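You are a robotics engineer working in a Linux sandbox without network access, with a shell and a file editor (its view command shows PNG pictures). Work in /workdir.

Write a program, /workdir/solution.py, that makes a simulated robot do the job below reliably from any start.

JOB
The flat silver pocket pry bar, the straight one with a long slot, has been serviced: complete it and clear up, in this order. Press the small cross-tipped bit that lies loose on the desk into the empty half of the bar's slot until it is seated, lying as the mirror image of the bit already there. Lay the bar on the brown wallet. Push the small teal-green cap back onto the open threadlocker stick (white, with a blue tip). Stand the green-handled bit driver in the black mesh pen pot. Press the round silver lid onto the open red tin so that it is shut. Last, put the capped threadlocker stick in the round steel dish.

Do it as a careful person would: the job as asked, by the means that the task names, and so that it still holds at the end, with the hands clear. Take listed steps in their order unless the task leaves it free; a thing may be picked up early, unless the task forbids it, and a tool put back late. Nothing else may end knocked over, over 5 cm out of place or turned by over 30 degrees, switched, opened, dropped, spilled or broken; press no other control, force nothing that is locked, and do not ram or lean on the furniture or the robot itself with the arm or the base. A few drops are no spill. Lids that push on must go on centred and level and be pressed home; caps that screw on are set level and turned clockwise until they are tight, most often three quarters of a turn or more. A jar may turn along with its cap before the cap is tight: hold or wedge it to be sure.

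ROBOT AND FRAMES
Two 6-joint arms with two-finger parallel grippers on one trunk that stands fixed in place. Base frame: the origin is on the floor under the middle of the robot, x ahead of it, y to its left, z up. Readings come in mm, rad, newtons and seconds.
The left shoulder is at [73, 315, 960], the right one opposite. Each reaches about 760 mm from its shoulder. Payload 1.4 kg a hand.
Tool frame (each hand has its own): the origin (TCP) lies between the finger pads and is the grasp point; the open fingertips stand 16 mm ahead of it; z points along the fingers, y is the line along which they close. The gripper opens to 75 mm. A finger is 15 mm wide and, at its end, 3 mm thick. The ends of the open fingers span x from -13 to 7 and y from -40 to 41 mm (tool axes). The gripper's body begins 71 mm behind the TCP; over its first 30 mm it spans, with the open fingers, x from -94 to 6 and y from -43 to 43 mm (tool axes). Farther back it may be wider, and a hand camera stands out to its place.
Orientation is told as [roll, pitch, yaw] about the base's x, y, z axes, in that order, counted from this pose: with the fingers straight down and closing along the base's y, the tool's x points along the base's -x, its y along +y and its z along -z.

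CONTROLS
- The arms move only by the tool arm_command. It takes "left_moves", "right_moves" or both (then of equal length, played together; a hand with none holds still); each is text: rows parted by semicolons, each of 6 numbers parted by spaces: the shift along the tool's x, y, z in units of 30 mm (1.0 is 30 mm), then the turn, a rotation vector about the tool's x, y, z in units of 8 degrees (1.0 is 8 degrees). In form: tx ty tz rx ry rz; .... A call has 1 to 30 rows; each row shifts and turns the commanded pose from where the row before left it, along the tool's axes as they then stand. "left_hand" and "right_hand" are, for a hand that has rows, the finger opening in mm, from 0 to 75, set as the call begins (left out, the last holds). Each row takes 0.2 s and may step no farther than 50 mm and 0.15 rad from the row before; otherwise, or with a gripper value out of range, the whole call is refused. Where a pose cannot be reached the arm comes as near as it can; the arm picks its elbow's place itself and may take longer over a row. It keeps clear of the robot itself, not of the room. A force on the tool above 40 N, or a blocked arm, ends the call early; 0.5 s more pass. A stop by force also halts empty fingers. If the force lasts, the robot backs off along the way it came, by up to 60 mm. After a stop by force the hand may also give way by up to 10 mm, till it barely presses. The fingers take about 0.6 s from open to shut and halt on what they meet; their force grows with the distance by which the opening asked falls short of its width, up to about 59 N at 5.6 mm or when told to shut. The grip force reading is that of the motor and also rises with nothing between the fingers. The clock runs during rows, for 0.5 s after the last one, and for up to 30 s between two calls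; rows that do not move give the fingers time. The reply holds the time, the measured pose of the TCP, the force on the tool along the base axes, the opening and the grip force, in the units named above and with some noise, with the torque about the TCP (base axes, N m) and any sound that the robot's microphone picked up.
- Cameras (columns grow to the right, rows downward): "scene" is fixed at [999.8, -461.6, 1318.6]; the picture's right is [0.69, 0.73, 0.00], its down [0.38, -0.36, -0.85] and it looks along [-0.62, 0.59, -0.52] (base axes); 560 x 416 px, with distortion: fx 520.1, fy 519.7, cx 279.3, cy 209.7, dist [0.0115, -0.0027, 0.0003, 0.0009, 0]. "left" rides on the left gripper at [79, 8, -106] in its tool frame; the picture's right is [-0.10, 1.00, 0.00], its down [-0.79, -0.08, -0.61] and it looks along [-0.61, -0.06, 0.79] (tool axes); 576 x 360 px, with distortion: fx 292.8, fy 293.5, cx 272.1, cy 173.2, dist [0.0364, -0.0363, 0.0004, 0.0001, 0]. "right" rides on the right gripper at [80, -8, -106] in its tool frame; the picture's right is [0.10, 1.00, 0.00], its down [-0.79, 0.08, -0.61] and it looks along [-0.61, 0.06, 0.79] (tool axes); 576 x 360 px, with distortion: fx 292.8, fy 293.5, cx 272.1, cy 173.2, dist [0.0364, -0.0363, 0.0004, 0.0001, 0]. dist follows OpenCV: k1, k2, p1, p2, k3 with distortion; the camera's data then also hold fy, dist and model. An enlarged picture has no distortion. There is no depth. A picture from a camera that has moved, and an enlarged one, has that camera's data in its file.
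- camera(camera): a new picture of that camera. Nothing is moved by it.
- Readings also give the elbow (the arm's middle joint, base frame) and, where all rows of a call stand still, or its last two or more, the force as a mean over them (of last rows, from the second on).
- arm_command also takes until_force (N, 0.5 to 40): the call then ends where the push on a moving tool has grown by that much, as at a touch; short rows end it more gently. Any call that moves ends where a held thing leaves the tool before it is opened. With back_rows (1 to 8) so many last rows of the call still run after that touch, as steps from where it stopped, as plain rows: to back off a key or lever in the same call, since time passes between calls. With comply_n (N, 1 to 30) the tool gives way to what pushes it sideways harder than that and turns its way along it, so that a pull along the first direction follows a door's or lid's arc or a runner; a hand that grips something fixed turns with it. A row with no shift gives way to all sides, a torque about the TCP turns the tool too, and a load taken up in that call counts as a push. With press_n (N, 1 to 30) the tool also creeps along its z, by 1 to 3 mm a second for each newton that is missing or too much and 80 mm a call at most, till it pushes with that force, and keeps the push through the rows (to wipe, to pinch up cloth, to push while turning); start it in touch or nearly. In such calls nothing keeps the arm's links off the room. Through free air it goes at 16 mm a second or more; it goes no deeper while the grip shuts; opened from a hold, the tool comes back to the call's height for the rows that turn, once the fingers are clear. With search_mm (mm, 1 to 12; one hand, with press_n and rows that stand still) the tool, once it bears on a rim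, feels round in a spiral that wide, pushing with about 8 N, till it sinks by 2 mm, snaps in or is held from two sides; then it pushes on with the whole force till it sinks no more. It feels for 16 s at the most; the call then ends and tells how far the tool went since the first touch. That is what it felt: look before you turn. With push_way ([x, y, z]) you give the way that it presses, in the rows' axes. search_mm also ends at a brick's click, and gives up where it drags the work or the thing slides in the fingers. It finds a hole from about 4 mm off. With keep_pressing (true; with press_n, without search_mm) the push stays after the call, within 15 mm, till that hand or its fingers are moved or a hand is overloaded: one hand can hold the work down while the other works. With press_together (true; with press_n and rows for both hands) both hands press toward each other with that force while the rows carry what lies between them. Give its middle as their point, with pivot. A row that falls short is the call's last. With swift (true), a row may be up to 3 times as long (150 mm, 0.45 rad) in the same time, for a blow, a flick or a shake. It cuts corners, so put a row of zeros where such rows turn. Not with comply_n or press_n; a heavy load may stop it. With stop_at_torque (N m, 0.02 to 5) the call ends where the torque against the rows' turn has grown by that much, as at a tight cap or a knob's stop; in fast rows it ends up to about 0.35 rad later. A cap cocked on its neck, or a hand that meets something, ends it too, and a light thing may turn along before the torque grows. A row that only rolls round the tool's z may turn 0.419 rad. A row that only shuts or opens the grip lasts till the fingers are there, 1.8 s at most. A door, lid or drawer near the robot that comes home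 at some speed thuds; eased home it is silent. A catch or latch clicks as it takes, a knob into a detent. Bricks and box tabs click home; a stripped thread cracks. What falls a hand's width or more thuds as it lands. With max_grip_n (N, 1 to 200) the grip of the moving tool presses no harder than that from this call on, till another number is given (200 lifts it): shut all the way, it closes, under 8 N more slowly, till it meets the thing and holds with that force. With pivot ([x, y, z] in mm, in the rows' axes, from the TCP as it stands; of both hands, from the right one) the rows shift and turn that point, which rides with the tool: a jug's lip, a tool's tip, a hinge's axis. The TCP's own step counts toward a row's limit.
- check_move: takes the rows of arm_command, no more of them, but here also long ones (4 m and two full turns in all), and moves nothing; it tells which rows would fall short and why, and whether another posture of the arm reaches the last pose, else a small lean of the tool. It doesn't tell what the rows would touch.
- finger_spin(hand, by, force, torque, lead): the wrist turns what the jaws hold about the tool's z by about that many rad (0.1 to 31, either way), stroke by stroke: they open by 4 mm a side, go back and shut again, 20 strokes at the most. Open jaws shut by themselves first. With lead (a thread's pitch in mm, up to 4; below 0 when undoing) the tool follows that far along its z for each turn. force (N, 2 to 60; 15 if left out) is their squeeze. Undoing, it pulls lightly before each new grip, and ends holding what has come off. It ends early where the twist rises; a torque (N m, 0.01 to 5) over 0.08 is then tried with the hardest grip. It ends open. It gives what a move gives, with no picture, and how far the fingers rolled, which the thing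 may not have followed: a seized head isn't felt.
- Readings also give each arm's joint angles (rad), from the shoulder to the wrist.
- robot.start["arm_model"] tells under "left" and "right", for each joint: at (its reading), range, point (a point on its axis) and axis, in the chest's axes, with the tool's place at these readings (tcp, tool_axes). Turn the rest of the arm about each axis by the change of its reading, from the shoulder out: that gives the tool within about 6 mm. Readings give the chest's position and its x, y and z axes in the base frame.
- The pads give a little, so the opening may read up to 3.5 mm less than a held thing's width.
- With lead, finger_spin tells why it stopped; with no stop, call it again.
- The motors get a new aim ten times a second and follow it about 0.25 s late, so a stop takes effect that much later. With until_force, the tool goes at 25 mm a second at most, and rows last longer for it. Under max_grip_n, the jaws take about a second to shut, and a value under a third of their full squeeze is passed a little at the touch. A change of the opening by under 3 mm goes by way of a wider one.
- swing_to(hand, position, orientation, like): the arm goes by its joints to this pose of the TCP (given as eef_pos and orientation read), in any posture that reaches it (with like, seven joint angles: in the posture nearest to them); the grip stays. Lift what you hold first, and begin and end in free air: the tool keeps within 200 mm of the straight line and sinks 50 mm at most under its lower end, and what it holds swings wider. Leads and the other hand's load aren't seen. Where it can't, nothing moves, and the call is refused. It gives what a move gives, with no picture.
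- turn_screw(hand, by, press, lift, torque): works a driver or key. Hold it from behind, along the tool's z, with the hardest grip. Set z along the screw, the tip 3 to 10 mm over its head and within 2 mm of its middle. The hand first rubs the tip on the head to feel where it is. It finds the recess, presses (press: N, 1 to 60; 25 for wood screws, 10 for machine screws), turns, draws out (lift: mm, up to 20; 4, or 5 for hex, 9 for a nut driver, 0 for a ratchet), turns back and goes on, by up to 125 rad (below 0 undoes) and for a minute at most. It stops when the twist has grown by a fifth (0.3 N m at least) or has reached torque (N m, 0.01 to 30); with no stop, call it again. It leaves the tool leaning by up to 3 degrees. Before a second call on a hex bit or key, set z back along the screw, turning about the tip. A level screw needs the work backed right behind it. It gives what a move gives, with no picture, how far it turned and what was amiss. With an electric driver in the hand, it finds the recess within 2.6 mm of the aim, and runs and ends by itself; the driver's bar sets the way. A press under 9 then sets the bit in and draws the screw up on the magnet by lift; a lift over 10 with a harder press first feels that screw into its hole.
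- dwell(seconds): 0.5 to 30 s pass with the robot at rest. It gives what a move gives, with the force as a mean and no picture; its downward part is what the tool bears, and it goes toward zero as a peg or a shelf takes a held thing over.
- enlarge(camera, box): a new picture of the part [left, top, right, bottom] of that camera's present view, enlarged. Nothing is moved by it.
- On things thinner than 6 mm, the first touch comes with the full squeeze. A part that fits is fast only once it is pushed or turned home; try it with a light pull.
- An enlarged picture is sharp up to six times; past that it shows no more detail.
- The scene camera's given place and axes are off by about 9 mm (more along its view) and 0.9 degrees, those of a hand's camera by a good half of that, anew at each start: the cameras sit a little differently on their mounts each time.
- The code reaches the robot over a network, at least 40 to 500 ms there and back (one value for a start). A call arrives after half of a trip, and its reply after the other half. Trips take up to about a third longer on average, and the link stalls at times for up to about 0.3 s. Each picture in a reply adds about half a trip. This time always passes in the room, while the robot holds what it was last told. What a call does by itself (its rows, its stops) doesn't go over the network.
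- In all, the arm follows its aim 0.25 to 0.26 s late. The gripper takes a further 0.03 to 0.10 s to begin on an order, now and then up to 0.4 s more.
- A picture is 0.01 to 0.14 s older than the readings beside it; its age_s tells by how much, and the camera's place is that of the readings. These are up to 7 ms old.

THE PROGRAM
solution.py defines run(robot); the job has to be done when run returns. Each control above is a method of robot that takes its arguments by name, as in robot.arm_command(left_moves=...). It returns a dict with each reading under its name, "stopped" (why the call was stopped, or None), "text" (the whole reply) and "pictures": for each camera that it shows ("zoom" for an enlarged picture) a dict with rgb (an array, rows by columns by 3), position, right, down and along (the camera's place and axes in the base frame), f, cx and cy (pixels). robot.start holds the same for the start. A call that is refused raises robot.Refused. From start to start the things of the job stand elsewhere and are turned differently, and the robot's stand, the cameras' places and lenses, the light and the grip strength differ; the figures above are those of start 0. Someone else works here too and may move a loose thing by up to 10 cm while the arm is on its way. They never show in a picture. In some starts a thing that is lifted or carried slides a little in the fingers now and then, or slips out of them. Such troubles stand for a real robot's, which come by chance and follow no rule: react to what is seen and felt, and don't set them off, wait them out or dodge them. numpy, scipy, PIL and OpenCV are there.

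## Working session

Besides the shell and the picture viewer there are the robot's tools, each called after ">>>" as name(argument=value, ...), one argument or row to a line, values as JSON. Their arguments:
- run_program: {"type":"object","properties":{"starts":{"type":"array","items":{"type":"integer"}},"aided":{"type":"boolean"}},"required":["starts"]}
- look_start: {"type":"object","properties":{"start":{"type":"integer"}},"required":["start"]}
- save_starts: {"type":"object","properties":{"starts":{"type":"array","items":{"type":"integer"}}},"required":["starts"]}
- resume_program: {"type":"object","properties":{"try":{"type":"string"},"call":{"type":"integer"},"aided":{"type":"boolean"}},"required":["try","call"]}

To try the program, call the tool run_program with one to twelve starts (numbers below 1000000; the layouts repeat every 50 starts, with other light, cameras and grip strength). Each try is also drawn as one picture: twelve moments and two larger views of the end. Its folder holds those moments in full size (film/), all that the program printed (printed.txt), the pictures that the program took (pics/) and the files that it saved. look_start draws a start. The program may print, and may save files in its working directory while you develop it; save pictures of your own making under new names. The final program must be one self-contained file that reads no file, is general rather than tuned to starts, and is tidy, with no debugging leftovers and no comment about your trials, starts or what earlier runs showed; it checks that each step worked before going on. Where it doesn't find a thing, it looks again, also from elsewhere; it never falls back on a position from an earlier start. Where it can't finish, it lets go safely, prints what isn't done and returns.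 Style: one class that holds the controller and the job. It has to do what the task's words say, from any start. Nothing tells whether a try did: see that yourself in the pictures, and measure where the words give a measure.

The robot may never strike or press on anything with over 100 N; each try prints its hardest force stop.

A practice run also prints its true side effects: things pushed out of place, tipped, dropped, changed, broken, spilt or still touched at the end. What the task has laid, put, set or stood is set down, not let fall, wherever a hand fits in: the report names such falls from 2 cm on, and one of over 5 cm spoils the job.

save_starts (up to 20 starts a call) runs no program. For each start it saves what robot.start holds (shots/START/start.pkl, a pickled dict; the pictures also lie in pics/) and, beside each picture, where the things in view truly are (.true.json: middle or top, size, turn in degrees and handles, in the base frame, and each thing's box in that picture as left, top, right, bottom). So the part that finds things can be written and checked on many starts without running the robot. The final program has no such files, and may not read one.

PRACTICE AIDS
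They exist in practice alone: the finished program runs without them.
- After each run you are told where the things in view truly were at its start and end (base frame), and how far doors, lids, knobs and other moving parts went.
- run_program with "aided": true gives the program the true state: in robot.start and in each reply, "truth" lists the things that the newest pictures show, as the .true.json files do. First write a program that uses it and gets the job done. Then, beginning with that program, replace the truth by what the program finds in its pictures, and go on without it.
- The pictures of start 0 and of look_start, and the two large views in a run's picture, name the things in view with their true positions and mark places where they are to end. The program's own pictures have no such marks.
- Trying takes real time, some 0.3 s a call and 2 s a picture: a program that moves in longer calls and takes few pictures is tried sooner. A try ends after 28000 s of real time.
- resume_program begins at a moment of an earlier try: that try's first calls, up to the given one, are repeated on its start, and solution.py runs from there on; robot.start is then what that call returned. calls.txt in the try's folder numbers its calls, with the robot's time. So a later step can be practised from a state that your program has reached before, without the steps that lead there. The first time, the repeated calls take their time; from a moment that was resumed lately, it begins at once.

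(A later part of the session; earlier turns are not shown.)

```bash
cd /workdir; wc -l dev/src/*.py; cat dev/src/10_head.py dev/src/20_shapes.py
```

```text
  211 dev/src/10_head.py
  153 dev/src/20_shapes.py
  259 dev/src/30_model.py
  186 dev/src/40_see.py
   66 dev/src/45_find.py
  220 dev/src/50_move.py
  189 dev/src/60_look.py
  403 dev/src/70_handle.py
  115 dev/src/80_job.py
 1802 total
"""Complete the serviced pry bar and clear the desk.

The arms are soft and their readings are off by some degrees, so the program keeps one
Kalman filter over the error of each arm, the mounts of the hand cameras and the poses of
all things. It is fed by fitting outlines of the things to the hand cameras' pictures.
Units are mm, rad and N; a pose is a 4 x 4 matrix.
"""
from contextlib import suppress
from functools import cache
from itertools import islice
from operator import itemgetter
from types import SimpleNamespace

import cv2
import numpy as np
from numpy.lib.stride_tricks import sliding_window_view
from scipy.spatial import ConvexHull
from scipy.spatial.transform import Rotation

DEG = np.pi / 180
DESK = 760.0
HIGH = DESK + 135
TRUNK_FRONT, TRUNK_TOP = 180.0, 885.0
HANDS = ("left", "right")
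JOINTS = [0, 1, 3, 4, 5, 6]
X, Y, Z = np.eye(3)
AROUND = np.arange(0, 360, 15) * DEG
FIRST = itemgetter(0)

# The chart: a picture of the desk from straight above, in which things are searched for.
CELL, CORNER, CELLS = 2.0, np.array([130.0, -640.0]), (390, 640)
PLACES = CORNER + CELL * np.stack(np.indices(CELLS[::-1])[::-1], -1)


# ---------------------------------------------------------------- geometry

def spin(vector):
    """Rotation matrices from rotation vectors."""
    vector = np.asarray(vector, float)
    return Rotation.from_rotvec(vector.reshape(-1, 3)).as_matrix().reshape(vector.shape + (3,))


def frame(place=(0, 0, 0), axes=np.eye(3)):
    place = np.asarray(place, float)
    pose = np.zeros(np.broadcast_shapes(place.shape[:-1], axes.shape[:-2]) + (4, 4))
    pose[..., :3, :3], pose[..., :3, 3], pose[..., 3, 3] = axes, place, 1
    return pose


def turned(axis, angle, point=(0, 0, 0)):
    """The turn about an axis through a point."""
    axes = spin(np.multiply.outer(angle, axis))
    return frame(point - axes @ np.asarray(point, float), axes)


def inverse(pose):
    return np.linalg.inv(pose)


def carry(pose, points):
    """Points given in a pose's frame, told in the frame of its parent."""
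    return points @ np.swapaxes(pose[..., :3, :3], -1, -2) + pose[..., None, :3, 3]


def nudged(pose, change):
    """A pose shifted and turned about its own origin, along its parent's axes."""
    return frame(pose[..., :3, 3] + change[..., :3], spin(change[..., 3:]) @ pose[..., :3, :3])


def change_from(old, new):
    """The inverse of nudged."""
    axes = new[..., :3, :3] @ np.swapaxes(old[..., :3, :3], -1, -2)
    turn = Rotation.from_matrix(axes.reshape(-1, 3, 3)).as_rotvec().reshape(axes.shape[:-1])
    return np.concatenate([new[..., :3, 3] - old[..., :3, 3], turn], -1)


def raised(pose, height):
    return frame(np.multiply.outer(height, Z)) @ pose


def pointing(yaw, tilt=0.0, lean=0.0):
    """Tool axes: fingers down, tilted about their closing line, leaned across it, yawed."""
    return turned(Z, yaw) @ turned(X, lean) @ turned(-Y, tilt) @ np.diag([-1.0, 1, -1, 1])


def heading(vector):
    return np.arctan2(vector[..., 1], vector[..., 0])


def wrap(angle):
    return (angle + np.pi) % (2 * np.pi) - np.pi


def norm(vector):
    return np.linalg.norm(vector, axis=-1)


def combinations(*ranges):
    return [grid.ravel() for grid in np.meshgrid(*ranges, indexing="ij")]


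def ring(radius, z, x=0.0, y=0.0, sides=48):
    angle = np.linspace(0, 2 * np.pi, sides + 1)
    return np.c_[x + radius * np.cos(angle), y + radius * np.sin(angle), np.full(sides + 1, z)]


def lathe(*profile):
    """Rings about z, each given as (radius, z)."""
    return np.vstack([ring(radius, z) for radius, z in profile])


def spindle(*profile, sides=24):
    """Rings about x, each given as (radius, x)."""
    return np.vstack([ring(radius, x, sides=sides)[:, [2, 0, 1]] for radius, x in profile])


def flat(z, *corners):
    return np.array([(x, y, z) for x, y in corners], float)


def both_sides(z, *corners):
    return flat(z, *corners), flat(z, *corners) * [1, -1, 1]


def block(xs, ys, zs):
    return np.transpose(combinations(xs, ys, zs)).astype(float)


def solid(points):
    """A convex body: its corners and its faces' planes."""
    planes = np.unique(ConvexHull(points).equations.round(4), axis=0)
    return SimpleNamespace(points=points, planes=planes)


def hidden_by(body, eye, points, margin):
    """Whether the body, grown by the margin, lies between the eye and each point."""
    at_eye = body.planes[:, :3] @ eye + body.planes[:, 3] - margin
    slope = (points - eye) @ body.planes[:, :3].T
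    crossing = -at_eye / np.where(slope == 0, 1e-9, slope)
    enters = np.where(slope < 0, crossing, 0).max(1)
    leaves = np.where(slope >= 0, crossing, 1).min(1)
    return np.maximum(enters, 0) < np.minimum(leaves, 1)


def project(view, points):
    """Pixels of points given in the camera's frame."""
    return view.f * points[..., :2] / np.maximum(points[..., 2:], 1.0) + view.centre


def pixel_motion(view, points, origin):
    """How the pixels of points move as their body is nudged about its origin."""
    x, y, z = points.T
    lens = np.zeros((len(points), 2, 3))
    lens[:, 0, 0] = lens[:, 1, 1] = view.f / z
    lens[:, 0, 2], lens[:, 1, 2] = -view.f * x / z ** 2, -view.f * y / z ** 2
    return np.concatenate([lens, np.cross((points - origin)[:, None], lens)], 2)


def sample(image, pixels):
    pixels = pixels.astype(np.float32)
    return cv2.remap(image, pixels[..., 0], pixels[..., 1], cv2.INTER_LINEAR,
                     borderMode=cv2.BORDER_REPLICATE)


def edge_field(image, floor=None):
    """Per pixel, the doubled angle of the gradient; edges well above the floor all count alike."""
    layers = cv2.split(cv2.GaussianBlur(image, (0, 0), 0.9))
    slopes = [(cv2.Sobel(layer, -1, 1, 0), cv2.Sobel(layer, -1, 0, 1)) for layer in layers]
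    xx, xy, yy = (sum(slope[i] * slope[k] for slope in slopes) / len(layers) for i, k in ((0, 0), (0, 1), (1, 1)))
    strength = xx + yy + (floor or 3 * np.median(xx + yy) + 0.02)
    return cv2.merge([(xx - yy) / strength, 2 * xy / strength])


def ramp(value, low, high):
    return np.clip((value - low) / (high - low), 0, 1)


def cues(tones):
    """Per pixel, how well it shows each colour, and how much lighter it is than what is around."""
    red, green, blue = cv2.split(cv2.GaussianBlur(tones, (0, 0), 0.8))
    warm, cold = red - green, blue - green
    maps = {"teal": ramp(-warm - 1.3 * abs(cold + 0.25), 0.7, 1.7), "blue": ramp(cold, 1.3, 2.6),
            "red": ramp(warm + 0.7 * cold, 1.0, 1.8), "light": (green - cv2.blur(green, (151, 151))) / 4}
    maps["brown"] = ramp(warm, 1.1, 1.6) * (1 - maps["red"])
    maps["busy"] = norm(edge_field(tones, 2.0))
    maps["green"] = ramp(-warm - 0.8 * cold, 0.4, 1.0) * (1 - maps["teal"])
    return maps


def stencil(cue, corners, yaw):
    """The kernel that answers 1 to a patch of this outline on the chart, or to its edge."""
    reach = int(norm(corners[:, :2]).max() / CELL) + 10
    pixels = cv2.convexHull(np.int32((carry(turned(Z, yaw), corners)[:, :2] / CELL + reach + 0.5) * 4))
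    patch = cv2.fillConvexPoly(np.zeros((8 * reach + 4,) * 2, np.float32), pixels, 1)
    patch = cv2.resize(patch, None, fx=0.25, fy=0.25, interpolation=cv2.INTER_AREA)
    if cue == "edge":
        field = edge_field(patch, 8)
        return field / norm(field).sum()
    near, far, weight = (3, 8, 4) if cue == "busy" else (2, 6, 1)
    around = np.subtract(*(cv2.dilate(patch, np.ones((3, 3)), iterations=count) for count in (far, near)))
    return patch / patch.sum() - weight * around / around.sum()


def correlate(image, kernel):
    return cv2.matchTemplate(np.pad(image, len(kernel) // 2), kernel, cv2.TM_CCORR)


def doubled(normals):
    return np.c_[normals[:, 0] ** 2 - normals[:, 1] ** 2, 2 * normals[:, 0] * normals[:, 1]]


# ---------------------------------------------------------------- the things

def shape(solids, lines=(), near=(), far=(), grain=0.5, silhouette=True, hollow=False, radius=0, focus=None, sure=0.9):
    """Convex bodies and the lines that show on them; of some rings only one half shows.

    The grain is how true to life they are (mm); a fit of more merit than sure is no mishap.
    """
    points = np.vstack(solids)
    return SimpleNamespace(
        solids=[solid(s) for s in solids], grain=grain, silhouette=silhouette, hollow=hollow, sure=sure,
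        lines=[(line, half) for group, half in ((lines, 0), (near, 1), (far, -1)) for line in group],
        points=points, focus=points if focus is None else focus, radius=radius, top=points[:, 2].max(),
        middle=(points.min(0) + points.max(0)) / 2, half=np.ptp(points, axis=0) / 2)


def finger(side, width):
    """One finger in three pieces, its end first, in the tool's frame."""
    def section(z, back, thickness):
        return block([back, 7.0], side * (width / 2 + np.array([0, thickness])), [z])
    sections = [section(16, -4.2, 2.7), section(-4, -22, 6.0), section(-14, -31, 7.7),
                section(-71, -94, 26)]
    return [np.vstack(pair) for pair in zip(sections, sections[1:])]


def hand_points(width):
    """Points all over the fingers, the gripper's body, the camera and the wrist."""
    edges = [np.linspace(piece[:4], piece[4:], count).reshape(-1, 3)
             for side in (-1, 1) for piece, count in zip(finger(side, width), (4, 2, 5))]
    return np.vstack([*edges, HOUSING])


def hull_points(form):
    """A few points that span a thing."""
    if form.radius:
        return np.vstack([ring(form.radius, z, sides=10) for z in np.linspace(0, form.top, 3)])
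    return form.middle + form.half * block(np.linspace(-1, 1, 9), [-1, 1], [-1, 1])


PALM = block([-94, 8], [-50, 50], [-101, -68])
HOUSING = np.vstack([block([-94, -60, -26, 8], [-48, -24, 0, 24, 48], [-71, -101]),
                     *(block([x], [-26, 0, 26], [z]) for x, z in ((60, -118), (97, -91), (113, -112), (78, -140))),
                     *(ring(42, z, -44, sides=8) for z in (-140, -180, -220, -260))])
FINGERTIP = np.array([1.4, 0, 16.0])

# Each thing as it rests on the desk, with its origin under its middle. The bar's x points to
# its prying end; that of the bit and the driver points to the tip.
SHAPES = {
    "bar": shape(
        [np.vstack([block([-78, 63], [-9, 9], [0, 7]), block([78], [-9, 9], [0, 0.8]),
                    block([-78, 47.5], [-9, 9], [9.5])])],
        [ring(4.1, 9.8, 48.8, sides=16), ring(4.1, 9.8, -36.5, 0.9, sides=16),
         ring(4.1, 9.8, -61.3, sides=16), ring(4, 9.5, -52.9, sides=6),
         *both_sides(7.2, (53, 8.8), (62.7, 8.8), (62.7, 0)),
         *both_sides(9.5, (-30.9, 0), (-30.9, 2.2), (-24, 2.2), (-24, 4), (-21.7, 6.3), (34.3, 6.3),
                     (36.6, 4), (36.6, 2.2), (43.3, 2.2), (43.3, 0)),
         *both_sides(9.5, (-48, 8.8), (-77.7, 8.8), (-77.7, 2.5), (-67.4, 2.5), (-67.4, 0)),
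         flat(9.5, (-48, 8.8), (47, 8.8)), flat(9.5, (47, -8.8), (-30.5, -8.8), (-40.3, -3))],
        silhouette=False, focus=block([-32, 54], [-9, 9], [9.5]), sure=1.1),
    "bit": shape(
        [spindle((3.67, -12.5), (3.67, -1.3), sides=6) + 3.18 * Z,
         spindle((3.0, -1.3), (3.0, 6), (0.5, 12.5)) + 3.18 * Z],
        both_sides(6.36, (-12.5, 0), (-12.5, 1.83), (-1.3, 1.83), (-1.3, 0)), grain=0.25, sure=1.1),
    "wallet": shape(
        [np.vstack([block([-54.5, 54.5], [-42, 42], [2, 16]), block([-51, 51], [-46, 46], [2, 16]),
                    block([-51, 51], [-42, 42], [0, 18])])], grain=1),
    "cap": shape([lathe((10, 0), (10, 23), (9, 24))], near=[ring(9, 24)], grain=0.4, radius=10),
    "stick": shape([lathe((7.4, 62.8), (7.4, 67.3), (6.7, 68)), lathe((8.6, 55.6), (8.6, 62.8)),
                    lathe((10, 0), (10, 55.6))], grain=0.4, radius=10),
    "capped stick": shape([lathe((10, 55.6), (10, 78.6), (9, 79.6)), lathe((10, 0), (10, 55.6))],
                          near=[ring(9, 79.6)], grain=0.4, radius=10),
    "driver": shape([piece + 11.3 * Z for piece in (
        spindle((6.9, -61), (11.2, -57.6), (12.85, -52.7), (12.85, -14.7), (9.35, -2.1), sides=6),
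        spindle((9.2, -2.1), (9.2, 14), sides=6), spindle((8, 3.2), (11.4, 14), (8.9, 17.2), sides=6),
        spindle((3.1, 14), (3.1, 45)), spindle((2.5, 36.6), (5, 40.7), (5, 59.7)))]),
    "pot": shape([lathe((39, 0), (40, 97))], near=[ring(38, 98), ring(40, 93)], far=[ring(38, 94)],
                 grain=1, hollow=True, radius=40),
    "tin": shape([lathe((37, 0), (37, 57))], [ring(36.6, 57.3)], [ring(35.9, 49.7), ring(35.9, 9.1)],
                 [ring(26.9, 52.2)], grain=0.4, silhouette=False, hollow=True, radius=37),
    "lid": shape([lathe((34, 6.8), (34, 7))], far=[ring(27.95, 7)], grain=0.4, radius=34),
    "dish": shape([lathe((62, 0), (74, 42))], [ring(73.8, 41.5)], far=[ring(62, 13.5)],
                  grain=1, silhouette=False, hollow=True, radius=74),
}

# Things that may fall over: the name of each when it lies, and how it is then turned, foot toward x.
FALLEN = {name: "fallen " + name for name in ("cap", "stick", "capped stick")}
TOPPLED = {lying: frame([SHAPES[name].top / 2, 0, 10]) @ turned(Y, -np.pi / 2) for name, lying in FALLEN.items()}
SHAPES |= {lying: shape([carry(TOPPLED[lying], body.points) for body in SHAPES[name].solids])
           for name, lying in FALLEN.items()}

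# What gives each thing away on the chart: a cue within, or an edge along, a level outline.
BAR, BIT = block([-78, 76], [-9, 9], [8]), flat(3.5, (-12.5, -3.6), (-12.5, 3.6), (7, 3), (12, 0), (7, -3))
WALLET, HANDLE = block([-54, 54], [-45, 45], [16]), block([-58, 5], [-11, 11], [13])
MARKS = {
    "cap": [("teal", ring(10, 13))],
    "stick": [("blue", ring(7.4, 66)), ("blue", ring(6, 66)), ("light", ring(9, 30))],
    "wallet": [("brown", WALLET), ("edge", WALLET)],
    "tin": [("red", ring(38, 22)), ("edge", ring(36.5, 56)), ("edge", ring(28, 52.5))],
    "lid": [("edge", ring(34, 6)), ("edge", ring(27.7, 7)), ("light", ring(34, 6))],
    "dish": [("edge", ring(74, 42)), ("edge", ring(74, 42)), ("light", ring(62, 14))],
    "pot": [("edge", ring(39, 96)), ("edge", ring(39, 96)), ("edge", ring(39, 2))],
    "driver": [("green", HANDLE), ("edge", HANDLE), ("edge", block([15, 61], [-4, 4], [11]))],
    "bar": [("edge", BAR), ("light", BAR), ("busy", BAR * [1.03, 1.3, 1])],
    "bit": [("edge", BIT), ("light", BIT), ("busy", BIT * [1.1, 1.2, 1]), ("busy", BIT * [1.1, 1.2, 1])],
}
LATER_MARKS = {
    "capped stick": [("teal", ring(10, 70)), ("teal", ring(9, 70)), ("light", ring(9, 30))],
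    "fallen stick": [(cue, block(xs, [-half, half], [12])) for cue, xs, half in (
        ("blue", [-34, -27], 7), ("light", [-26, 34], 10), ("edge", [-34, 34], 10))],
    "fallen capped stick": [(cue, block(xs, [-10, 10], [12])) for cue, xs in (
        ("teal", [-40, -16]), ("light", [-16, 40]), ("edge", [-40, 40]))],
}
TURNS = {"wallet": (180, 15), "driver": (360, 10), "bar": (180, 5), "bit": (180, 15),
         "fallen stick": (360, 10), "fallen capped stick": (360, 10)}
LANDMARKS = {"cap": 2.5, "stick": 2.5, "wallet": 5, "tin": 5}
HOMES = {"bit": "bar", "bar": "wallet", "cap": "stick", "driver": "pot", "lid": "tin",
         "capped stick": "dish"}
WALLS = {"pot": 3, "dish": 12}
SEAT = frame([22.9, 0, 2.7], spin(np.pi * Z))


# Postures from which each hand's camera sees its side of the desk.
SURVEY = {
    "left": [(0.33, 0.22, 1.57, 1.37, 1.57, -0.35), (0.31, 0.15, 1.65, 1.24, 1.51, 0.44),
             (0.74, -0.18, 1.27, 1.45, 1.46, 1.36), (0.16, 0.29, 1.03, 1.27, 1.22, 1.51)],
    "right": [(0.09, 0.51, 1.16, 1.45, 1.25, 0.63), (0.61, 0.34, 1.21, 1.45, 1.89, -0.08),
              (0.08, 0.12, 1.36, 1.44, 1.49, -1.02), (0.27, 0.41, 0.71, 1.20, 1.50, -1.60)],
}


def grip_of(spots, width, opening, force, depth, floor, rise, tilts, leans=(0,), ease=40):
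    """How a thing is held. Each spot is (x, y, z, cost); depth counts from the fingertips,
    which stay this far above its floor; rise is the height from which it comes down at its home;
    a tilt of ease degrees costs 1."""
    return SimpleNamespace(**locals())


GRIPS = {
    "bit": grip_of([(-6.9, 0, 3.2, 0)], 7.3, 18, 25, 3, 0, 30, range(-10, 31, 5), range(-6, 7, 3), ease=12),
    "bar": grip_of([(0, 0, 4.5, 0), (-15, 0, 4.5, 0.5), (15, 0, 4.5, 0.5)], 18, 36, 45, 3, 1.5, 30,
                   range(-10, 51, 5), range(-9, 10, 3)),
    "cap": grip_of([(0, 0, 14, 0), (0, 0, 18, 0.7), (0, 0, 22, 2)], 20, 38, 45, 8, 4, 40, range(0, 58, 3)),
    "stick": grip_of([(0, 0, 42, 0)], 20, 38, 45, 8, 4, 30, range(0, 71, 5)),
    "driver": grip_of([(-45, 0, 11.5, 0), (-35, 0, 11.5, 0.4), (-22, 0, 11.5, 1.0)], 24.5, 46, 55, 8, 3, 115,
                      range(-30, 61, 10), range(-30, 31, 15)),
    "lid": grip_of([(0, 0, 6.6, 0)], 68, 75, 30, 3.5, 2, 30, range(-10, 31, 5)),
    "capped stick": grip_of([(0, 0, 46, 0), (0, 0, 68, 0.6)], 20, 38, 45, 8, 4, 65, range(0, 71, 5)),
}
GRIPS |= {FALLEN[name]: grip_of([(x, 0, 10, 0)], 20, 38, 45, 7, 2, 35, range(-35, 51, 5), (-8, 0, 8))
          for name, x in (("cap", -4), ("stick", -12), ("capped stick", -28))}

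# Where to press on a thing that does not snap home at once.
PRESS_SPOTS = {"bit": [(-6, 0, 6.4), (-4, 0, 6.4), (-8, 0, 6.4), (2, 0, 6.4)], "cap": [(0, 0, 24)] * 2}
SNAPPING = ("bit", "cap", "lid")
```

```bash
cd /workdir; cat dev/src/30_model.py dev/src/40_see.py dev/src/45_find.py
```

```text
# ---------------------------------------------------------------- the robot

# The state of the filter. For each arm: offsets and gravity flex of the joints, the pose of
# its foot and of its camera, and a small error that belongs to the present posture alone. Then
# come the poses of the scene camera and of each thing, and the "glance": the error of a single
# fit to a single picture.
OFFSET, FLEX, FOOT, MOUNT, LOCAL = (slice(k, k + 6) for k in range(0, 30, 6))
ARM_SPREAD = np.r_[np.array([0.5, 0.6, 0.7, 4.0, 1.3, 2.2]) * DEG,
                   np.array([0, 0.025, 0.04, 0.12, 0.2, 0]) * DEG,
                   1.5, 1.5, 1.5, 0.2 * DEG, 0.4 * DEG, 0,
                   5, 5, 5, np.full(3, 0.5 * DEG),
                   np.full(3, 0.7), np.full(3, 0.16 * DEG)]
USUAL_FLEX = np.array([0, 0.06, 0.07, 0.26, 0.7, 0]) * DEG
USUAL_TILT = np.array([0, -1.1, 0]) * DEG
USUAL_POSTURE = np.array([0, 0.468, 1.63, 1.045, 1.57, 0])
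SCENE_SPREAD = np.r_[np.full(3, 10.0), np.full(3, 0.9 * DEG)]
TAKEN = np.r_[1.5, 0.5, 1.0, 1.5 * DEG, 3 * DEG, 1.5 * DEG]
SLID = np.r_[1.0, 0.2, 1.0, 0.5 * DEG, 2 * DEG, 0.5 * DEG]
PLACED = np.r_[2, 2, 2, np.full(3, 4 * DEG)]
SHIFTED = np.r_[4, 4, 0, 0, 0, 4 * DEG]
LYING = np.r_[7, 7, 0.1, 0.2 * DEG, 0.2 * DEG, 5 * DEG]
LOST = np.r_[100, 100, LYING[2:]]

# The joints: their play, how far a command has to lead them to break loose and to keep them
# going, how much one jog scatters, and their stiffness in N mm per rad.
PLAY = np.array([0.155, 0.05, 0.01, 0.02, 0.07, 0.08]) * DEG
STICKING = np.array([0.4, 1.0, 0.8, 0.55, 0.5, 0.6]) * DEG + PLAY
SLIDING = np.array([0.15, 0.6, 0.45, 0.35, 0.3, 0.25]) * DEG + PLAY
JUMP = np.array([0.1, 0.16, 0.16, 0.13, 0.13, 0.2]) * DEG
STIFFNESS = np.array([80, 80, 80, 10, 10, 10]) * 1000.0
STRETCHED = 42 * DEG
LASTING_LEAD, BRIEF_LEAD = 90.0, 200.0
ROW_UNITS = np.r_[np.full(3, 30.0), np.full(3, 8 * DEG)]


class Setback(Exception):
    """A step that did not go as planned."""


class Job:
    def __init__(self, robot):
        self.robot = robot
        self.readings = dict(robot.start)
        self.arm = {hand: self.read_arm(hand) for hand in HANDS}
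        self.part = {hand: slice(30 * k, 30 * k + 30) for k, hand in enumerate(HANDS)}
        self.part |= {name: slice(60 + 6 * k, 66 + 6 * k) for k, name in enumerate(["scene", *SHAPES, "glance"])}
        self.state = np.zeros(self.part["glance"].stop)
        self.cover = np.diag(np.r_[ARM_SPREAD, ARM_SPREAD, SCENE_SPREAD, self.state[66:]] ** 2)
        self.scene = self.camera_pose(self.readings["pictures"]["scene"])
        self.lens = {camera: self.lens_of(picture) for camera, picture in self.readings["pictures"].items()}
        self.anchor = {}
        self.holder = {}
        self.last_seen = {}
        self.taken_at = {}
        self.mishaps = []
        self.snapped = False

    # ------------------------------------------------------------ kinematics

    def read_arm(self, hand):
        """What the start tells of an arm, and what the program has to remember of it."""
        model, chest = self.readings["arm_model"][hand], np.array(self.readings["chest position"])
        axes = np.array(model["axis"])[JOINTS]
        tool_axes = Rotation.from_matrix(np.transpose(model["tool_axes"])).as_matrix()
        arm = SimpleNamespace(at=np.array(model["at"])[JOINTS], axes=axes / norm(axes)[:, None],
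                              limits=np.array(model["range"])[JOINTS],
                              points=np.array(model["point"])[JOINTS] + chest,
                              tool=frame(model["tcp"] + chest, tool_axes))
        arm.mount = inverse(arm.tool) @ self.camera_pose(self.readings["pictures"][hand])
        arm.aim, arm.seen_from, arm.side = arm.tool, arm.at, np.sign(arm.points[0, 1])
        arm.opening, arm.parked = 75.0, False
        arm.jog, arm.bias = np.tile(STICKING + SLIDING, (2, 1)) / 2, np.zeros(6)
        arm.motors, arm.lag = arm.at, np.zeros(6)
        return arm

    @staticmethod
    def camera_pose(picture):
        axes = np.transpose([picture["right"], picture["down"], picture["along"]])
        return frame(picture["position"], Rotation.from_matrix(axes).as_matrix())

    @staticmethod
    def lens_of(picture):
        return SimpleNamespace(f=picture["f"], centre=np.array([picture["cx"], picture["cy"]]),
                               size=np.array(picture["rgb"].shape[1::-1]))

    def links(self, hand, joints):
        """How each link has moved since the start, at these joint angles."""
        arm, moved = self.arm[hand], [np.eye(4)]
        for k in range(6):
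            moved.append(moved[-1] @ turned(arm.axes[k], joints[..., k] - arm.at[k], arm.points[k]))
        return moved[1:]

    def forward(self, hand, joints):
        return self.links(hand, joints)[-1] @ self.arm[hand].tool

    def jacobian(self, hand, joints, spot=(0, 0, 0)):
        """The change of pose, at a spot on the tool, per radian of each joint."""
        arm, links = self.arm[hand], np.stack(self.links(hand, joints), -3)
        axes = (links[..., :3, :3] @ arm.axes[..., None])[..., 0]
        levers = carry(links[..., 5, :, :] @ arm.tool, np.array([spot])) - carry(links, arm.points[:, None])[..., 0, :]
        return np.swapaxes(np.concatenate([np.cross(axes, levers), axes], -1), -1, -2)

    def solve(self, hand, poses, slack=0.0):
        """Joint angles for tool poses, and the room left to the nearest limit (< 0: none).

        The arm stays short of its full stretch by the slack.
        """
        arm = self.arm[hand]
        foot, pitch_axis, swing_axis, roll_axis = arm.points[0], *arm.axes[[1, 4, 5]]
        wrist = arm.points[5] + roll_axis * ((arm.points[4] - arm.points[5]) @ roll_axis)
        ahead = np.cross(pitch_axis, Z)
        shoulder, elbow, pitch, end = ((p - foot) @ ahead + 1j * p[2] for p in (*arm.points[1:4], wrist))
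        upper, fore, last = elbow - shoulder, pitch - elbow, end - pitch

        moved = poses @ inverse(arm.tool)
        goal = moved[..., :3, :3] @ wrist + moved[..., :3, 3]
        azimuth = heading(goal - foot)
        along = poses[..., :3, 2]
        down = along[..., 0] * np.cos(azimuth) + along[..., 1] * np.sin(azimuth) + 1j * along[..., 2]
        down = down / np.maximum(abs(down), 1e-9)
        span = norm((goal - foot)[..., :2]) + 1j * goal[..., 2] - abs(last) * down - shoulder
        spare = abs(upper) + abs(fore) - abs(span) - slack
        span = span * (1 + np.minimum(spare, 0) / abs(span))
        cosine = (abs(span) ** 2 + abs(upper) ** 2 - abs(fore) ** 2) / (2 * abs(span) * abs(upper))
        new_upper = abs(upper) * np.exp(1j * (np.angle(span) + np.arccos(np.clip(cosine, -1, 1))))
        first, second, third = (np.angle(old / new) for old, new in (
            (upper, new_upper), (fore, span - new_upper), (last, down + 1e-12)))
        swing = azimuth - heading(ahead)
        rest = inverse(turned(Z, swing) @ turned(pitch_axis, third))[..., :3, :3] @ moved[..., :3, :3]
        rolled, swung = rest @ roll_axis, swing_axis @ rest
        joints = arm.at + np.stack([
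            swing * arm.axes[0, 2], first, second - first, third - second,
            np.arctan2(np.cross(roll_axis, rolled) @ swing_axis, rolled @ roll_axis),
            np.arctan2(np.cross(swung, swing_axis) @ roll_axis, swung @ swing_axis)], -1)
        middle, half = arm.limits.mean(1), np.diff(arm.limits)[:, 0] / 2
        joints = middle + wrap(joints - middle)
        room = (half - abs(joints - middle) - [0, 0, 0.15, 0, 0.15, 0]).min(-1)
        return joints, np.minimum(room, (spare + 4) / 150)

    def gravity_torques(self, hand, joints):
        """Roughly what each joint bears, in N m."""
        arm, links = self.arm[hand], self.links(hand, joints)
        spots = [(link @ np.r_[point, 1])[..., :3] for link, point in zip(links, arm.points)]
        palm = (links[5] @ arm.tool @ [-44, 0, -90, 1])[..., :3]
        masses = [(1.4, (spots[1] + spots[2]) / 2), (1.0, (spots[2] + spots[3]) / 2),
                  (0.45, spots[4]), (0.4, spots[5]), (0.9, palm)]
        return np.stack([sum(np.cross(spot - spots[k], -0.0098 * kg * Z) for kg, spot in masses[max(k - 1, 0):])
                         [..., None, :] @ (links[k][..., :3, :3] @ arm.axes[k])[..., None]
                         for k in range(6)], -1)[..., 0, 0, :]

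    # ------------------------------------------------------------ the filter

    def read_pose(self, hand):
        axes = Rotation.from_euler("xyz", self.readings[hand + "_orientation"]).as_matrix()
        return frame(self.readings[hand + "_eef_pos"], axes) @ pointing(0.0)

    def joints(self, hand):
        """The joint angles behind the play of the gears."""
        return self.arm[hand].motors + self.arm[hand].lag

    def width(self, hand):
        """The opening of the fingers; free ones are where they were sent."""
        reading, asked = self.readings[hand + "_width"], self.arm[hand].opening
        return asked if abs(reading - asked) < 0.8 else reading

    def bent(self, hand, joints, error, turns=0.0):
        """The tool's pose on a tilted foot, with joints that are offset and give to their load."""
        flex = (USUAL_FLEX + error[..., FLEX]) * self.gravity_torques(hand, joints)
        foot = self.arm[hand].points[0]
        tilt = frame(foot, spin(USUAL_TILT + error[..., FOOT][..., 3:])) @ frame(-foot)
        return tilt @ self.forward(hand, joints + error[..., OFFSET] + flex + turns)

    def trim(self, hand, error):
        """The shift by which the arm is trimmed so that, in its usual posture, the tool's place reads true."""
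        miss = self.forward(hand, USUAL_POSTURE) - self.bent(hand, USUAL_POSTURE, error)
        return miss[..., :3, 3] + error[..., FOOT][..., :3]

    def tool(self, hand, joints=None, state=None):
        """Where the tool truly is when the joints read so."""
        joints = self.joints(hand) if joints is None else joints
        error = (self.state if state is None else state)[..., self.part[hand]]
        slopes = self.jacobian(hand, joints) * np.repeat([1, 200], 3)[:, None]
        back = np.swapaxes(slopes, -1, -2)
        turns = np.linalg.solve(back @ slopes + 100 * np.eye(6), back[..., :3]) @ self.trim(hand, error)[..., None]
        return nudged(self.bent(hand, joints, error, turns[..., 0]), error[..., LOCAL])

    def joints_for(self, hand, poses, rounds=4):
        """The readings at which the tool truly has these poses, and the room left."""
        wanted = poses @ inverse(self.tool(hand)) @ self.read_pose(hand)
        slack = 4 + 0.6 * norm(self.trim(hand, self.state[self.part[hand]]))
        for _ in range(rounds):
            joints = self.solve(hand, wanted, slack)[0]
            wanted = nudged(poses, change_from(self.tool(hand, joints), self.forward(hand, joints)))
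        return self.solve(hand, wanted, slack)

    def eye(self, view, state=None):
        state = self.state if state is None else state
        if view.camera == "scene":
            return nudged(self.scene, state[..., self.part["scene"]])
        mount = nudged(self.arm[view.hand].mount, state[..., self.part[view.hand]][..., MOUNT])
        return self.tool(view.hand, view.joints, state) @ mount

    def in_parent(self, name, state=None):
        """A thing's pose in the base frame or, while it is held, in the tool's frame."""
        return nudged(self.anchor[name], (self.state if state is None else state)[..., self.part[name]])

    def pose(self, name, state=None, view=None):
        if name == "fingers":
            return self.tool(view.hand, view.joints, state)
        hand = self.holder.get(name)
        if hand is None:
            return self.in_parent(name, state)
        joints = view.joints if view and view.hand == hand else None
        return self.tool(hand, joints, state) @ self.in_parent(name, state)

    def linearise(self, pose_of, state):
        """A pose that depends on the state, and how it changes with it."""
        step = 1e-5
        poses = pose_of(state + step * np.eye(len(state) + 1, len(state), -1))
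        return poses[0], change_from(poses[0], poses[1:]).T / step

    def belief(self):
        return SimpleNamespace(state=self.state.copy(), cover=self.cover.copy(), anchor=dict(self.anchor))

    def accept(self, belief):
        self.state, self.cover, self.anchor = belief.state.copy(), belief.cover.copy(), dict(belief.anchor)

    def believe(self, name, pose, spread=LYING):
        """Start afresh with a thing at this pose in its parent's frame."""
        self.anchor[name] = pose
        self.reset(name, np.diag(np.square(spread)))

    def reset(self, name, cover):
        part = self.part[name]
        self.state[part], self.cover[part], self.cover[:, part] = 0, 0, 0
        self.cover[part, part] = cover

    def doubt(self, name, spread):
        self.cover[self.part[name], self.part[name]] += np.diag(np.square(spread))

    def forget(self, name):
        if name in self.anchor:
            self.last_seen[name] = self.pose(name)[:3, 3]
        self.anchor.pop(name, None)
        self.holder.pop(name, None)

    def visit(self, hand, joints):
        """The error of the last posture fades with the way that the joints have gone."""
        way = norm(joints - self.arm[hand].seen_from)
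        keep = np.exp(-way / 0.5) * (1.0 if way < 0.001 else 0.97)
        local = np.arange(len(self.state))[self.part[hand]][LOCAL]
        self.state[local] *= keep
        self.cover[local] *= keep
        self.cover[:, local] *= keep
        self.cover[local, local] += (1 - keep ** 2) * ARM_SPREAD[LOCAL] ** 2
        self.arm[hand].seen_from = joints

    # ------------------------------------------------------------ fitting outlines

    def as_view(self, hand, camera, picture):
        """A picture without distortion, with the posture of the working hand at the time."""
        view, image = self.lens_of(picture), picture["rgb"]
        if "dist" in picture:
            lens, plain = (np.array([[view.f, 0, picture["cx"]], [0, fy, picture["cy"]], [0, 0, 1]])
                           for fy in (picture["fy"], view.f))
            maps = cv2.initUndistortRectifyMap(lens, np.array(picture["dist"], float), None, plain,
                                               image.shape[1::-1], cv2.CV_32FC1)
            image = cv2.remap(image, *maps, cv2.INTER_CUBIC, borderMode=cv2.BORDER_REPLICATE)
        view.hand, view.camera, view.width, view.joints = hand, camera, self.width(hand), self.joints(hand)
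        if camera == hand:
            tool = self.camera_pose(picture) @ inverse(self.arm[hand].mount)
            view.joints = self.solve(hand, tool)[0] + self.arm[hand].lag
        view.rgb, view.tones, view.fields = image, np.sqrt(image.astype(np.float32) + 4), {}
        view.cues, free = cues(view.tones), np.pad(np.ones(view.size[::-1] - 2, np.uint8), 1)
        load = [carry(self.in_parent(name), SHAPES[name].points) for name in self.held(hand)]
        for part in [PALM, *finger(-1, view.width), *finger(1, view.width), *load]:
            pixels = project(view, carry(inverse(self.eye(view)) @ self.tool(hand, view.joints), part))
            cv2.fillConvexPoly(free, cv2.convexHull(np.int32(pixels)), 0)
        view.free = ramp(cv2.distanceTransform(free, cv2.DIST_L2, 3), 6, 12)
        return view

    def shape_of(self, name, view):
        if name == "fingers":
            return shape([finger(side, view.width)[0] for side in (-1, 1)])
        return SHAPES[name]

    def blockers(self, name, view, state):
        """The bodies that may stand in front of a thing, each with its pose and a margin."""
        tool = self.tool(view.hand, view.joints, state)
        parts = [part for side in (-1, 1) for part in finger(side, view.width)[name == "fingers":]]
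        bodies = [(solid(part), tool, 0.1 if name in self.holder else 1.0) for part in parts + [PALM]]
        for other in set(self.anchor) - {name, HOMES.get(name)}:
            bodies += [(body, self.pose(other, state, view), 1.0) for body in SHAPES[other].solids]
        return bodies

    def outline(self, name, view, state, pose=None):
        """Points on the edges of a thing that the view should show, and the edges' directions."""
        form, eye = self.shape_of(name, view), self.eye(view, state)
        pose = self.pose(name, state, view) if pose is None else pose
        seen = inverse(eye) @ pose
        lines = list(form.lines)
        for body in form.solids if form.silhouette else ():
            hull = cv2.convexHull(project(view, carry(seen, body.points)).astype(np.float32),
                                  returnPoints=False)[:, 0]
            lines.append((body.points[np.r_[hull, hull[0]]], 0))
        ways = [np.r_[0, np.cumsum(norm(np.diff(project(view, carry(seen, line)), axis=0)))]
                for line, _ in lines]
        spacing = np.clip(sum(way[-1] for way in ways) / 220, 2.0, 9.0)
        points, directions = [], []
        for (line, half), way in zip(lines, ways):
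            marks = np.arange(spacing / 2, way[-1], spacing)
            spots = np.transpose([np.interp(marks, way, values) for values in line.T])
            facing = half * np.sum(spots[:, :2] * (inverse(seen)[:2, 3] - spots[:, :2]), 1) >= 0
            points.append(spots[facing])
            directions.append(np.diff(line, axis=0)[np.searchsorted(way, marks[facing]) - 1])
        points, directions = np.vstack(points), np.vstack(directions)
        pixels = project(view, carry(seen, points))
        shown = np.all((pixels > 4) & (pixels < view.size - 5), 1) & (carry(seen, points)[:, 2] > 30)
        bodies = [(body, pose, -0.3) for body in form.solids if not form.hollow]
        for body, where, margin in bodies + self.blockers(name, view, state):
            back = inverse(where)
            shown[shown] = ~hidden_by(body, (back @ eye)[:3, 3], carry(back @ pose, points[shown]), margin)
        return points[shown], directions[shown] / norm(directions[shown])[:, None], shown.mean()

    @staticmethod
    def traced(view, seen, points, directions):
        """Pixels and normals of an outline."""
        pixels = project(view, carry(seen, points))
        along = project(view, carry(seen, points + 0.05 * directions)) - pixels
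        return pixels, along[:, ::-1] * [-1, 1] / np.maximum(norm(along), 1e-9)[:, None]

    @staticmethod
    def slide_outline(view, pixels, normals, motions, reach, shrink):
        """Shift an outline, and turn and stretch it by its likely motions, onto the edges."""
        if shrink not in view.fields:
            small = cv2.resize(view.tones, None, fx=1 / shrink, fy=1 / shrink, interpolation=cv2.INTER_AREA)
            view.fields[shrink] = edge_field(small)
        reach, pad = int(np.ceil(reach / shrink)), int(np.ceil(reach / shrink)) + 1
        field = np.pad(view.fields[shrink].transpose(2, 0, 1), ((0, 0), (pad, pad), (pad, pad)))
        windows = sliding_window_view(field, (2 * reach + 1,) * 2, (1, 2))
        bends, sizes, _ = np.linalg.svd((motions - motions.mean(0)).reshape(-1, 6), full_matrices=False)
        bends = (bends * sizes).T[:2].reshape(2, -1, 2)
        counts = np.minimum(1.3 * norm(bends).max(1) / shrink, [14, 4]).astype(int)
        wanted, best = doubled(normals).T.astype(np.float32).ravel() / len(pixels), (-np.inf, pixels)
        for amounts in zip(*combinations(*(np.arange(-n, n + 1) * 2.5 / (n + 0.5) for n in counts))):
            bent = pixels + np.tensordot(amounts, bends, 1)
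            column, row = np.clip(np.round((bent + 0.5) / shrink + 0.5), 0, np.array(windows.shape[2:0:-1]) - 1).T
            scores = wanted @ windows[:, row.astype(int), column.astype(int)].reshape(len(wanted), -1)
            score = scores.max() - 0.003 * np.dot(amounts, amounts)
            if score > best[0]:
                best = score, bent + shrink * (np.array(divmod(scores.argmax(), 2 * reach + 1))[::-1] - reach)
        return best

    @staticmethod
    def nearest_edges(view, pixels, normals, reach):
        """How far along its normal the edge lies from each pixel, and how clear it is (0 to 1)."""
        offsets = np.arange(-10, 10.01, 0.25)
        across = pixels[:, None] + offsets[:, None] * normals[:, None]
        along = normals[:, None, ::-1] * [-1, 1] * min(view.f / 500, 2.0)
        profile = sum(sample(view.tones, across + k * along) for k in range(-2, 3)) / 5
        profile = cv2.GaussianBlur(profile, (15, 1), 2.5)
        slope = norm(np.gradient(profile, axis=1)) * 4
        peaks = (slope >= np.roll(slope, 1, 1)) & (slope > np.roll(slope, -1, 1))
        clear = slope ** 2 / (slope ** 2 + (2 * np.median(slope) + 0.03) ** 2)
        best = (peaks * np.sqrt(slope) * clear * np.exp(-0.5 * (offsets / reach) ** 2)).argmax(1)
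        return offsets[best], clear[np.arange(len(best)), best]

    def seen_pose(self, name, view, state):
        """A thing's pose in the camera's frame, and how it changes with the state."""
        return self.linearise(lambda states: nudged(
            inverse(self.eye(view, states)) @ self.pose(name, states, view), states[:, self.part["glance"]]), state)

    def glance(self, name, view):
        """Make room in the filter for the error of one more fit, which is largest in depth."""
        self.visit(view.hand, view.joints)
        ray, grain = (inverse(self.eye(view)) @ self.pose(name, None, view))[:3, 3], self.shape_of(name, view).grain
        cover = np.diag(np.r_[np.full(3, 0.5 * grain), np.full(3, 0.7 * DEG)] ** 2)
        cover[:3, :3] += np.outer(ray, ray) * 0.012 ** 2
        self.reset("glance", cover)

    def weigh(self, state, slopes, rows, misses, weights):
        """The filter's answer to misses in a picture, which were measured at this state."""
        facts, spread = rows.T @ (weights[:, None] * rows), slopes @ self.cover @ slopes.T
        gain = self.cover @ slopes.T @ np.linalg.inv(np.eye(6) + facts @ spread)
        step = gain @ (rows.T @ (weights * misses) + facts @ slopes @ (state - self.state))
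        cover, moved = self.cover - gain @ facts @ slopes @ self.cover, slopes @ step
        return SimpleNamespace(state=self.state + step, cover=(cover + cover.T) / 2, anchor=dict(self.anchor),
                               surprise=moved @ np.linalg.solve(spread, moved))

    def pin(self, name, view, point, pixel, error):
        """Fit one point of a thing to a pixel, which may be off by this error (mm)."""
        self.glance(name, view)
        state = self.state
        for _ in range(3):
            seen, slopes = self.seen_pose(name, view, state)
            spot = carry(seen, point)
            fit = self.weigh(state, slopes, pixel_motion(view, spot, seen[:3, 3])[0], pixel - project(view, spot)[0],
                             np.full(2, (spot[0, 2] / view.f / error) ** 2))
            state = fit.state
        return fit

    def match(self, name, view, reach=1.5):
        """Fit a thing's outline to a view, within reach (mm) of where it may be.

        Gives the filter's state as this would leave it, how well the outline lies on edges,
        and the surprise at the result; None if too little of the thing is in view.
        """
        self.glance(name, view)
        state = self.state
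        seen, slopes = self.seen_pose(name, view, state)
        points, directions, share = self.outline(name, view, state)
        if len(points) < 12 or share < 0.12:
            return None
        depth = carry(seen, points)[:, 2].mean()
        pixels, normals = self.traced(view, seen, points, directions)
        motions = pixel_motion(view, carry(seen, points), seen[:3, 3]) @ np.linalg.cholesky(
            slopes @ self.cover @ slopes.T)
        reach = min(reach * view.f / depth + 2.5 * norm(motions.mean(0)).max(), 30 * view.f / depth)
        shrink = max(round(self.shape_of(name, view).grain * view.f / depth), int(reach / 45) + 1)
        score, goal = self.slide_outline(view, pixels, normals, motions, reach, shrink)
        for search in (0, 0, 3.5, 2.5, 2.0, 1.5):
            if search in (3.5, 2.0):
                points, directions, share = self.outline(name, view, state)
                if len(points) < 12:
                    return None
            pixels, normals = self.traced(view, seen, points, directions)
            rows = pixel_motion(view, carry(seen, points), seen[:3, 3])
            trust = 24 / max(len(points), 24) / (0.4 ** 2 + (0.12 * view.f / depth) ** 2)
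            if search:
                misses, clear = self.nearest_edges(view, pixels, normals, search)
                rows, left = np.einsum("nk,nkj->nj", normals, rows), misses
                for _ in range(3):
                    fit = self.weigh(state, slopes, rows, misses, trust * clear / (1 + (2 * left / search) ** 2) ** 2)
                    left = misses - rows @ slopes @ (fit.state - state)
            else:
                fit = self.weigh(state, slopes, rows.reshape(-1, 6), (goal - pixels).ravel(),
                                 np.full(goal.size, trust / 4))
            state = fit.state
            seen, slopes = self.seen_pose(name, view, state)
        fit.score, fit.share, fit.expected = score, share, name in self.holder or reach * depth / view.f < 4
        fit.quality = np.mean(clear * (abs(left) < 0.7 + 0.1 * view.f / depth))
        return fit

    # ------------------------------------------------------------ searching

    def chart(self, views, cue, height):
        """One cue of all these views, laid out on the level plane at this height over the desk."""
        total, weights = 0, 0.2
        for view in views:
            back = inverse(self.eye(view))
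            plane = np.c_[back[:3, :2] * CELL, carry(back, np.r_[CORNER, DESK + height])[0]]
            warp = np.vstack([view.f * plane[:2] + np.outer(view.centre, plane[2]), plane[2]])

            def laid(image):
                return cv2.warpPerspective(image, warp, CELLS, flags=cv2.INTER_LINEAR | cv2.WARP_INVERSE_MAP)

            layer = edge_field(laid(view.tones[..., 1]), 1.5) if cue == "edge" else laid(view.cues[cue])
            depth = np.add.outer(np.float32(plane[2, 1] * np.arange(CELLS[1]) + plane[2, 2]),
                                 np.float32(plane[2, 0] * np.arange(CELLS[0])))
            weight = laid(view.free) * ramp(depth, 800, 350) * (depth > 0)
            total, weights = total + weight * np.array(cv2.split(layer)), weights + weight
        return (total / weights) ** (2 if cue == "busy" else 1)

    def sightings(self, name, views):
        """Poses at which a thing may rest on the desk, each with its score, the likeliest first."""
        marks = (MARKS | LATER_MARKS)[name]
        charts = [self.chart(views, cue, corners[0, 2]) for cue, corners in marks]
        yaws = np.arange(0, *TURNS.get(name, [1])) * DEG
        scores = np.zeros((len(yaws), *CELLS[::-1]), np.float32)
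        for score, yaw in zip(scores, yaws):
            for chart, (cue, corners) in zip(charts, marks):
                answer = sum(map(correlate, chart, cv2.split(stencil(cue, corners, yaw))))
                score += np.minimum(answer, 0.8) / len(charts)
        reach = np.minimum(*(norm(PLACES - arm.points[0, :2]) for arm in self.arm.values()))
        best = scores.max(0) * (reach < 830)
        while best.max() > 0.2:
            cell = np.unravel_index(best.argmax(), best.shape)
            pose = frame([*PLACES[cell], DESK], spin(yaws[scores[:, *cell].argmax()] * Z))
            if self.clearance(pose[None], np.zeros((1, 3)), [name, "desk"])[0] > 6:
                yield best[cell], pose
            best[norm(PLACES - PLACES[cell]) < SHAPES[name].half[0] + 8] = 0

    def calibrate(self, views):
        """Learn the arms' errors from how the coloured things shift from view to view.

        One kind of landmark may be mistaken, so each in turn is left to the last.
        """
        marks = []
        for name in LANDMARKS:
            for view in views:
                score, pose = next(self.sightings(name, [view]), (0, None))
                if score > 0.35 and self.outline(name, view, self.state, pose)[2] > 0.5:
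                    point = MARKS[name][0][1][0] * Z
                    pixel = project(view, carry(inverse(self.eye(view)) @ pose, point))[0]
                    marks.append((score, name, view, pose, point, pixel))
        start, best = self.belief(), (-1, None)
        for last in LANDMARKS:
            self.accept(start)
            support = 0
            for _, name, view, pose, point, pixel in sorted(marks, key=lambda mark: (mark[1] == last, -mark[0])):
                if name not in self.anchor:
                    self.believe(name, pose, LOST)
                fit = self.pin(name, view, point, pixel, LANDMARKS[name])
                if fit.surprise < 14:
                    self.accept(fit)
                    support += 14 - fit.surprise
            best = max(best, (support, self.belief()), key=FIRST)
        self.accept(best[1])
        self.anchor.clear()
```

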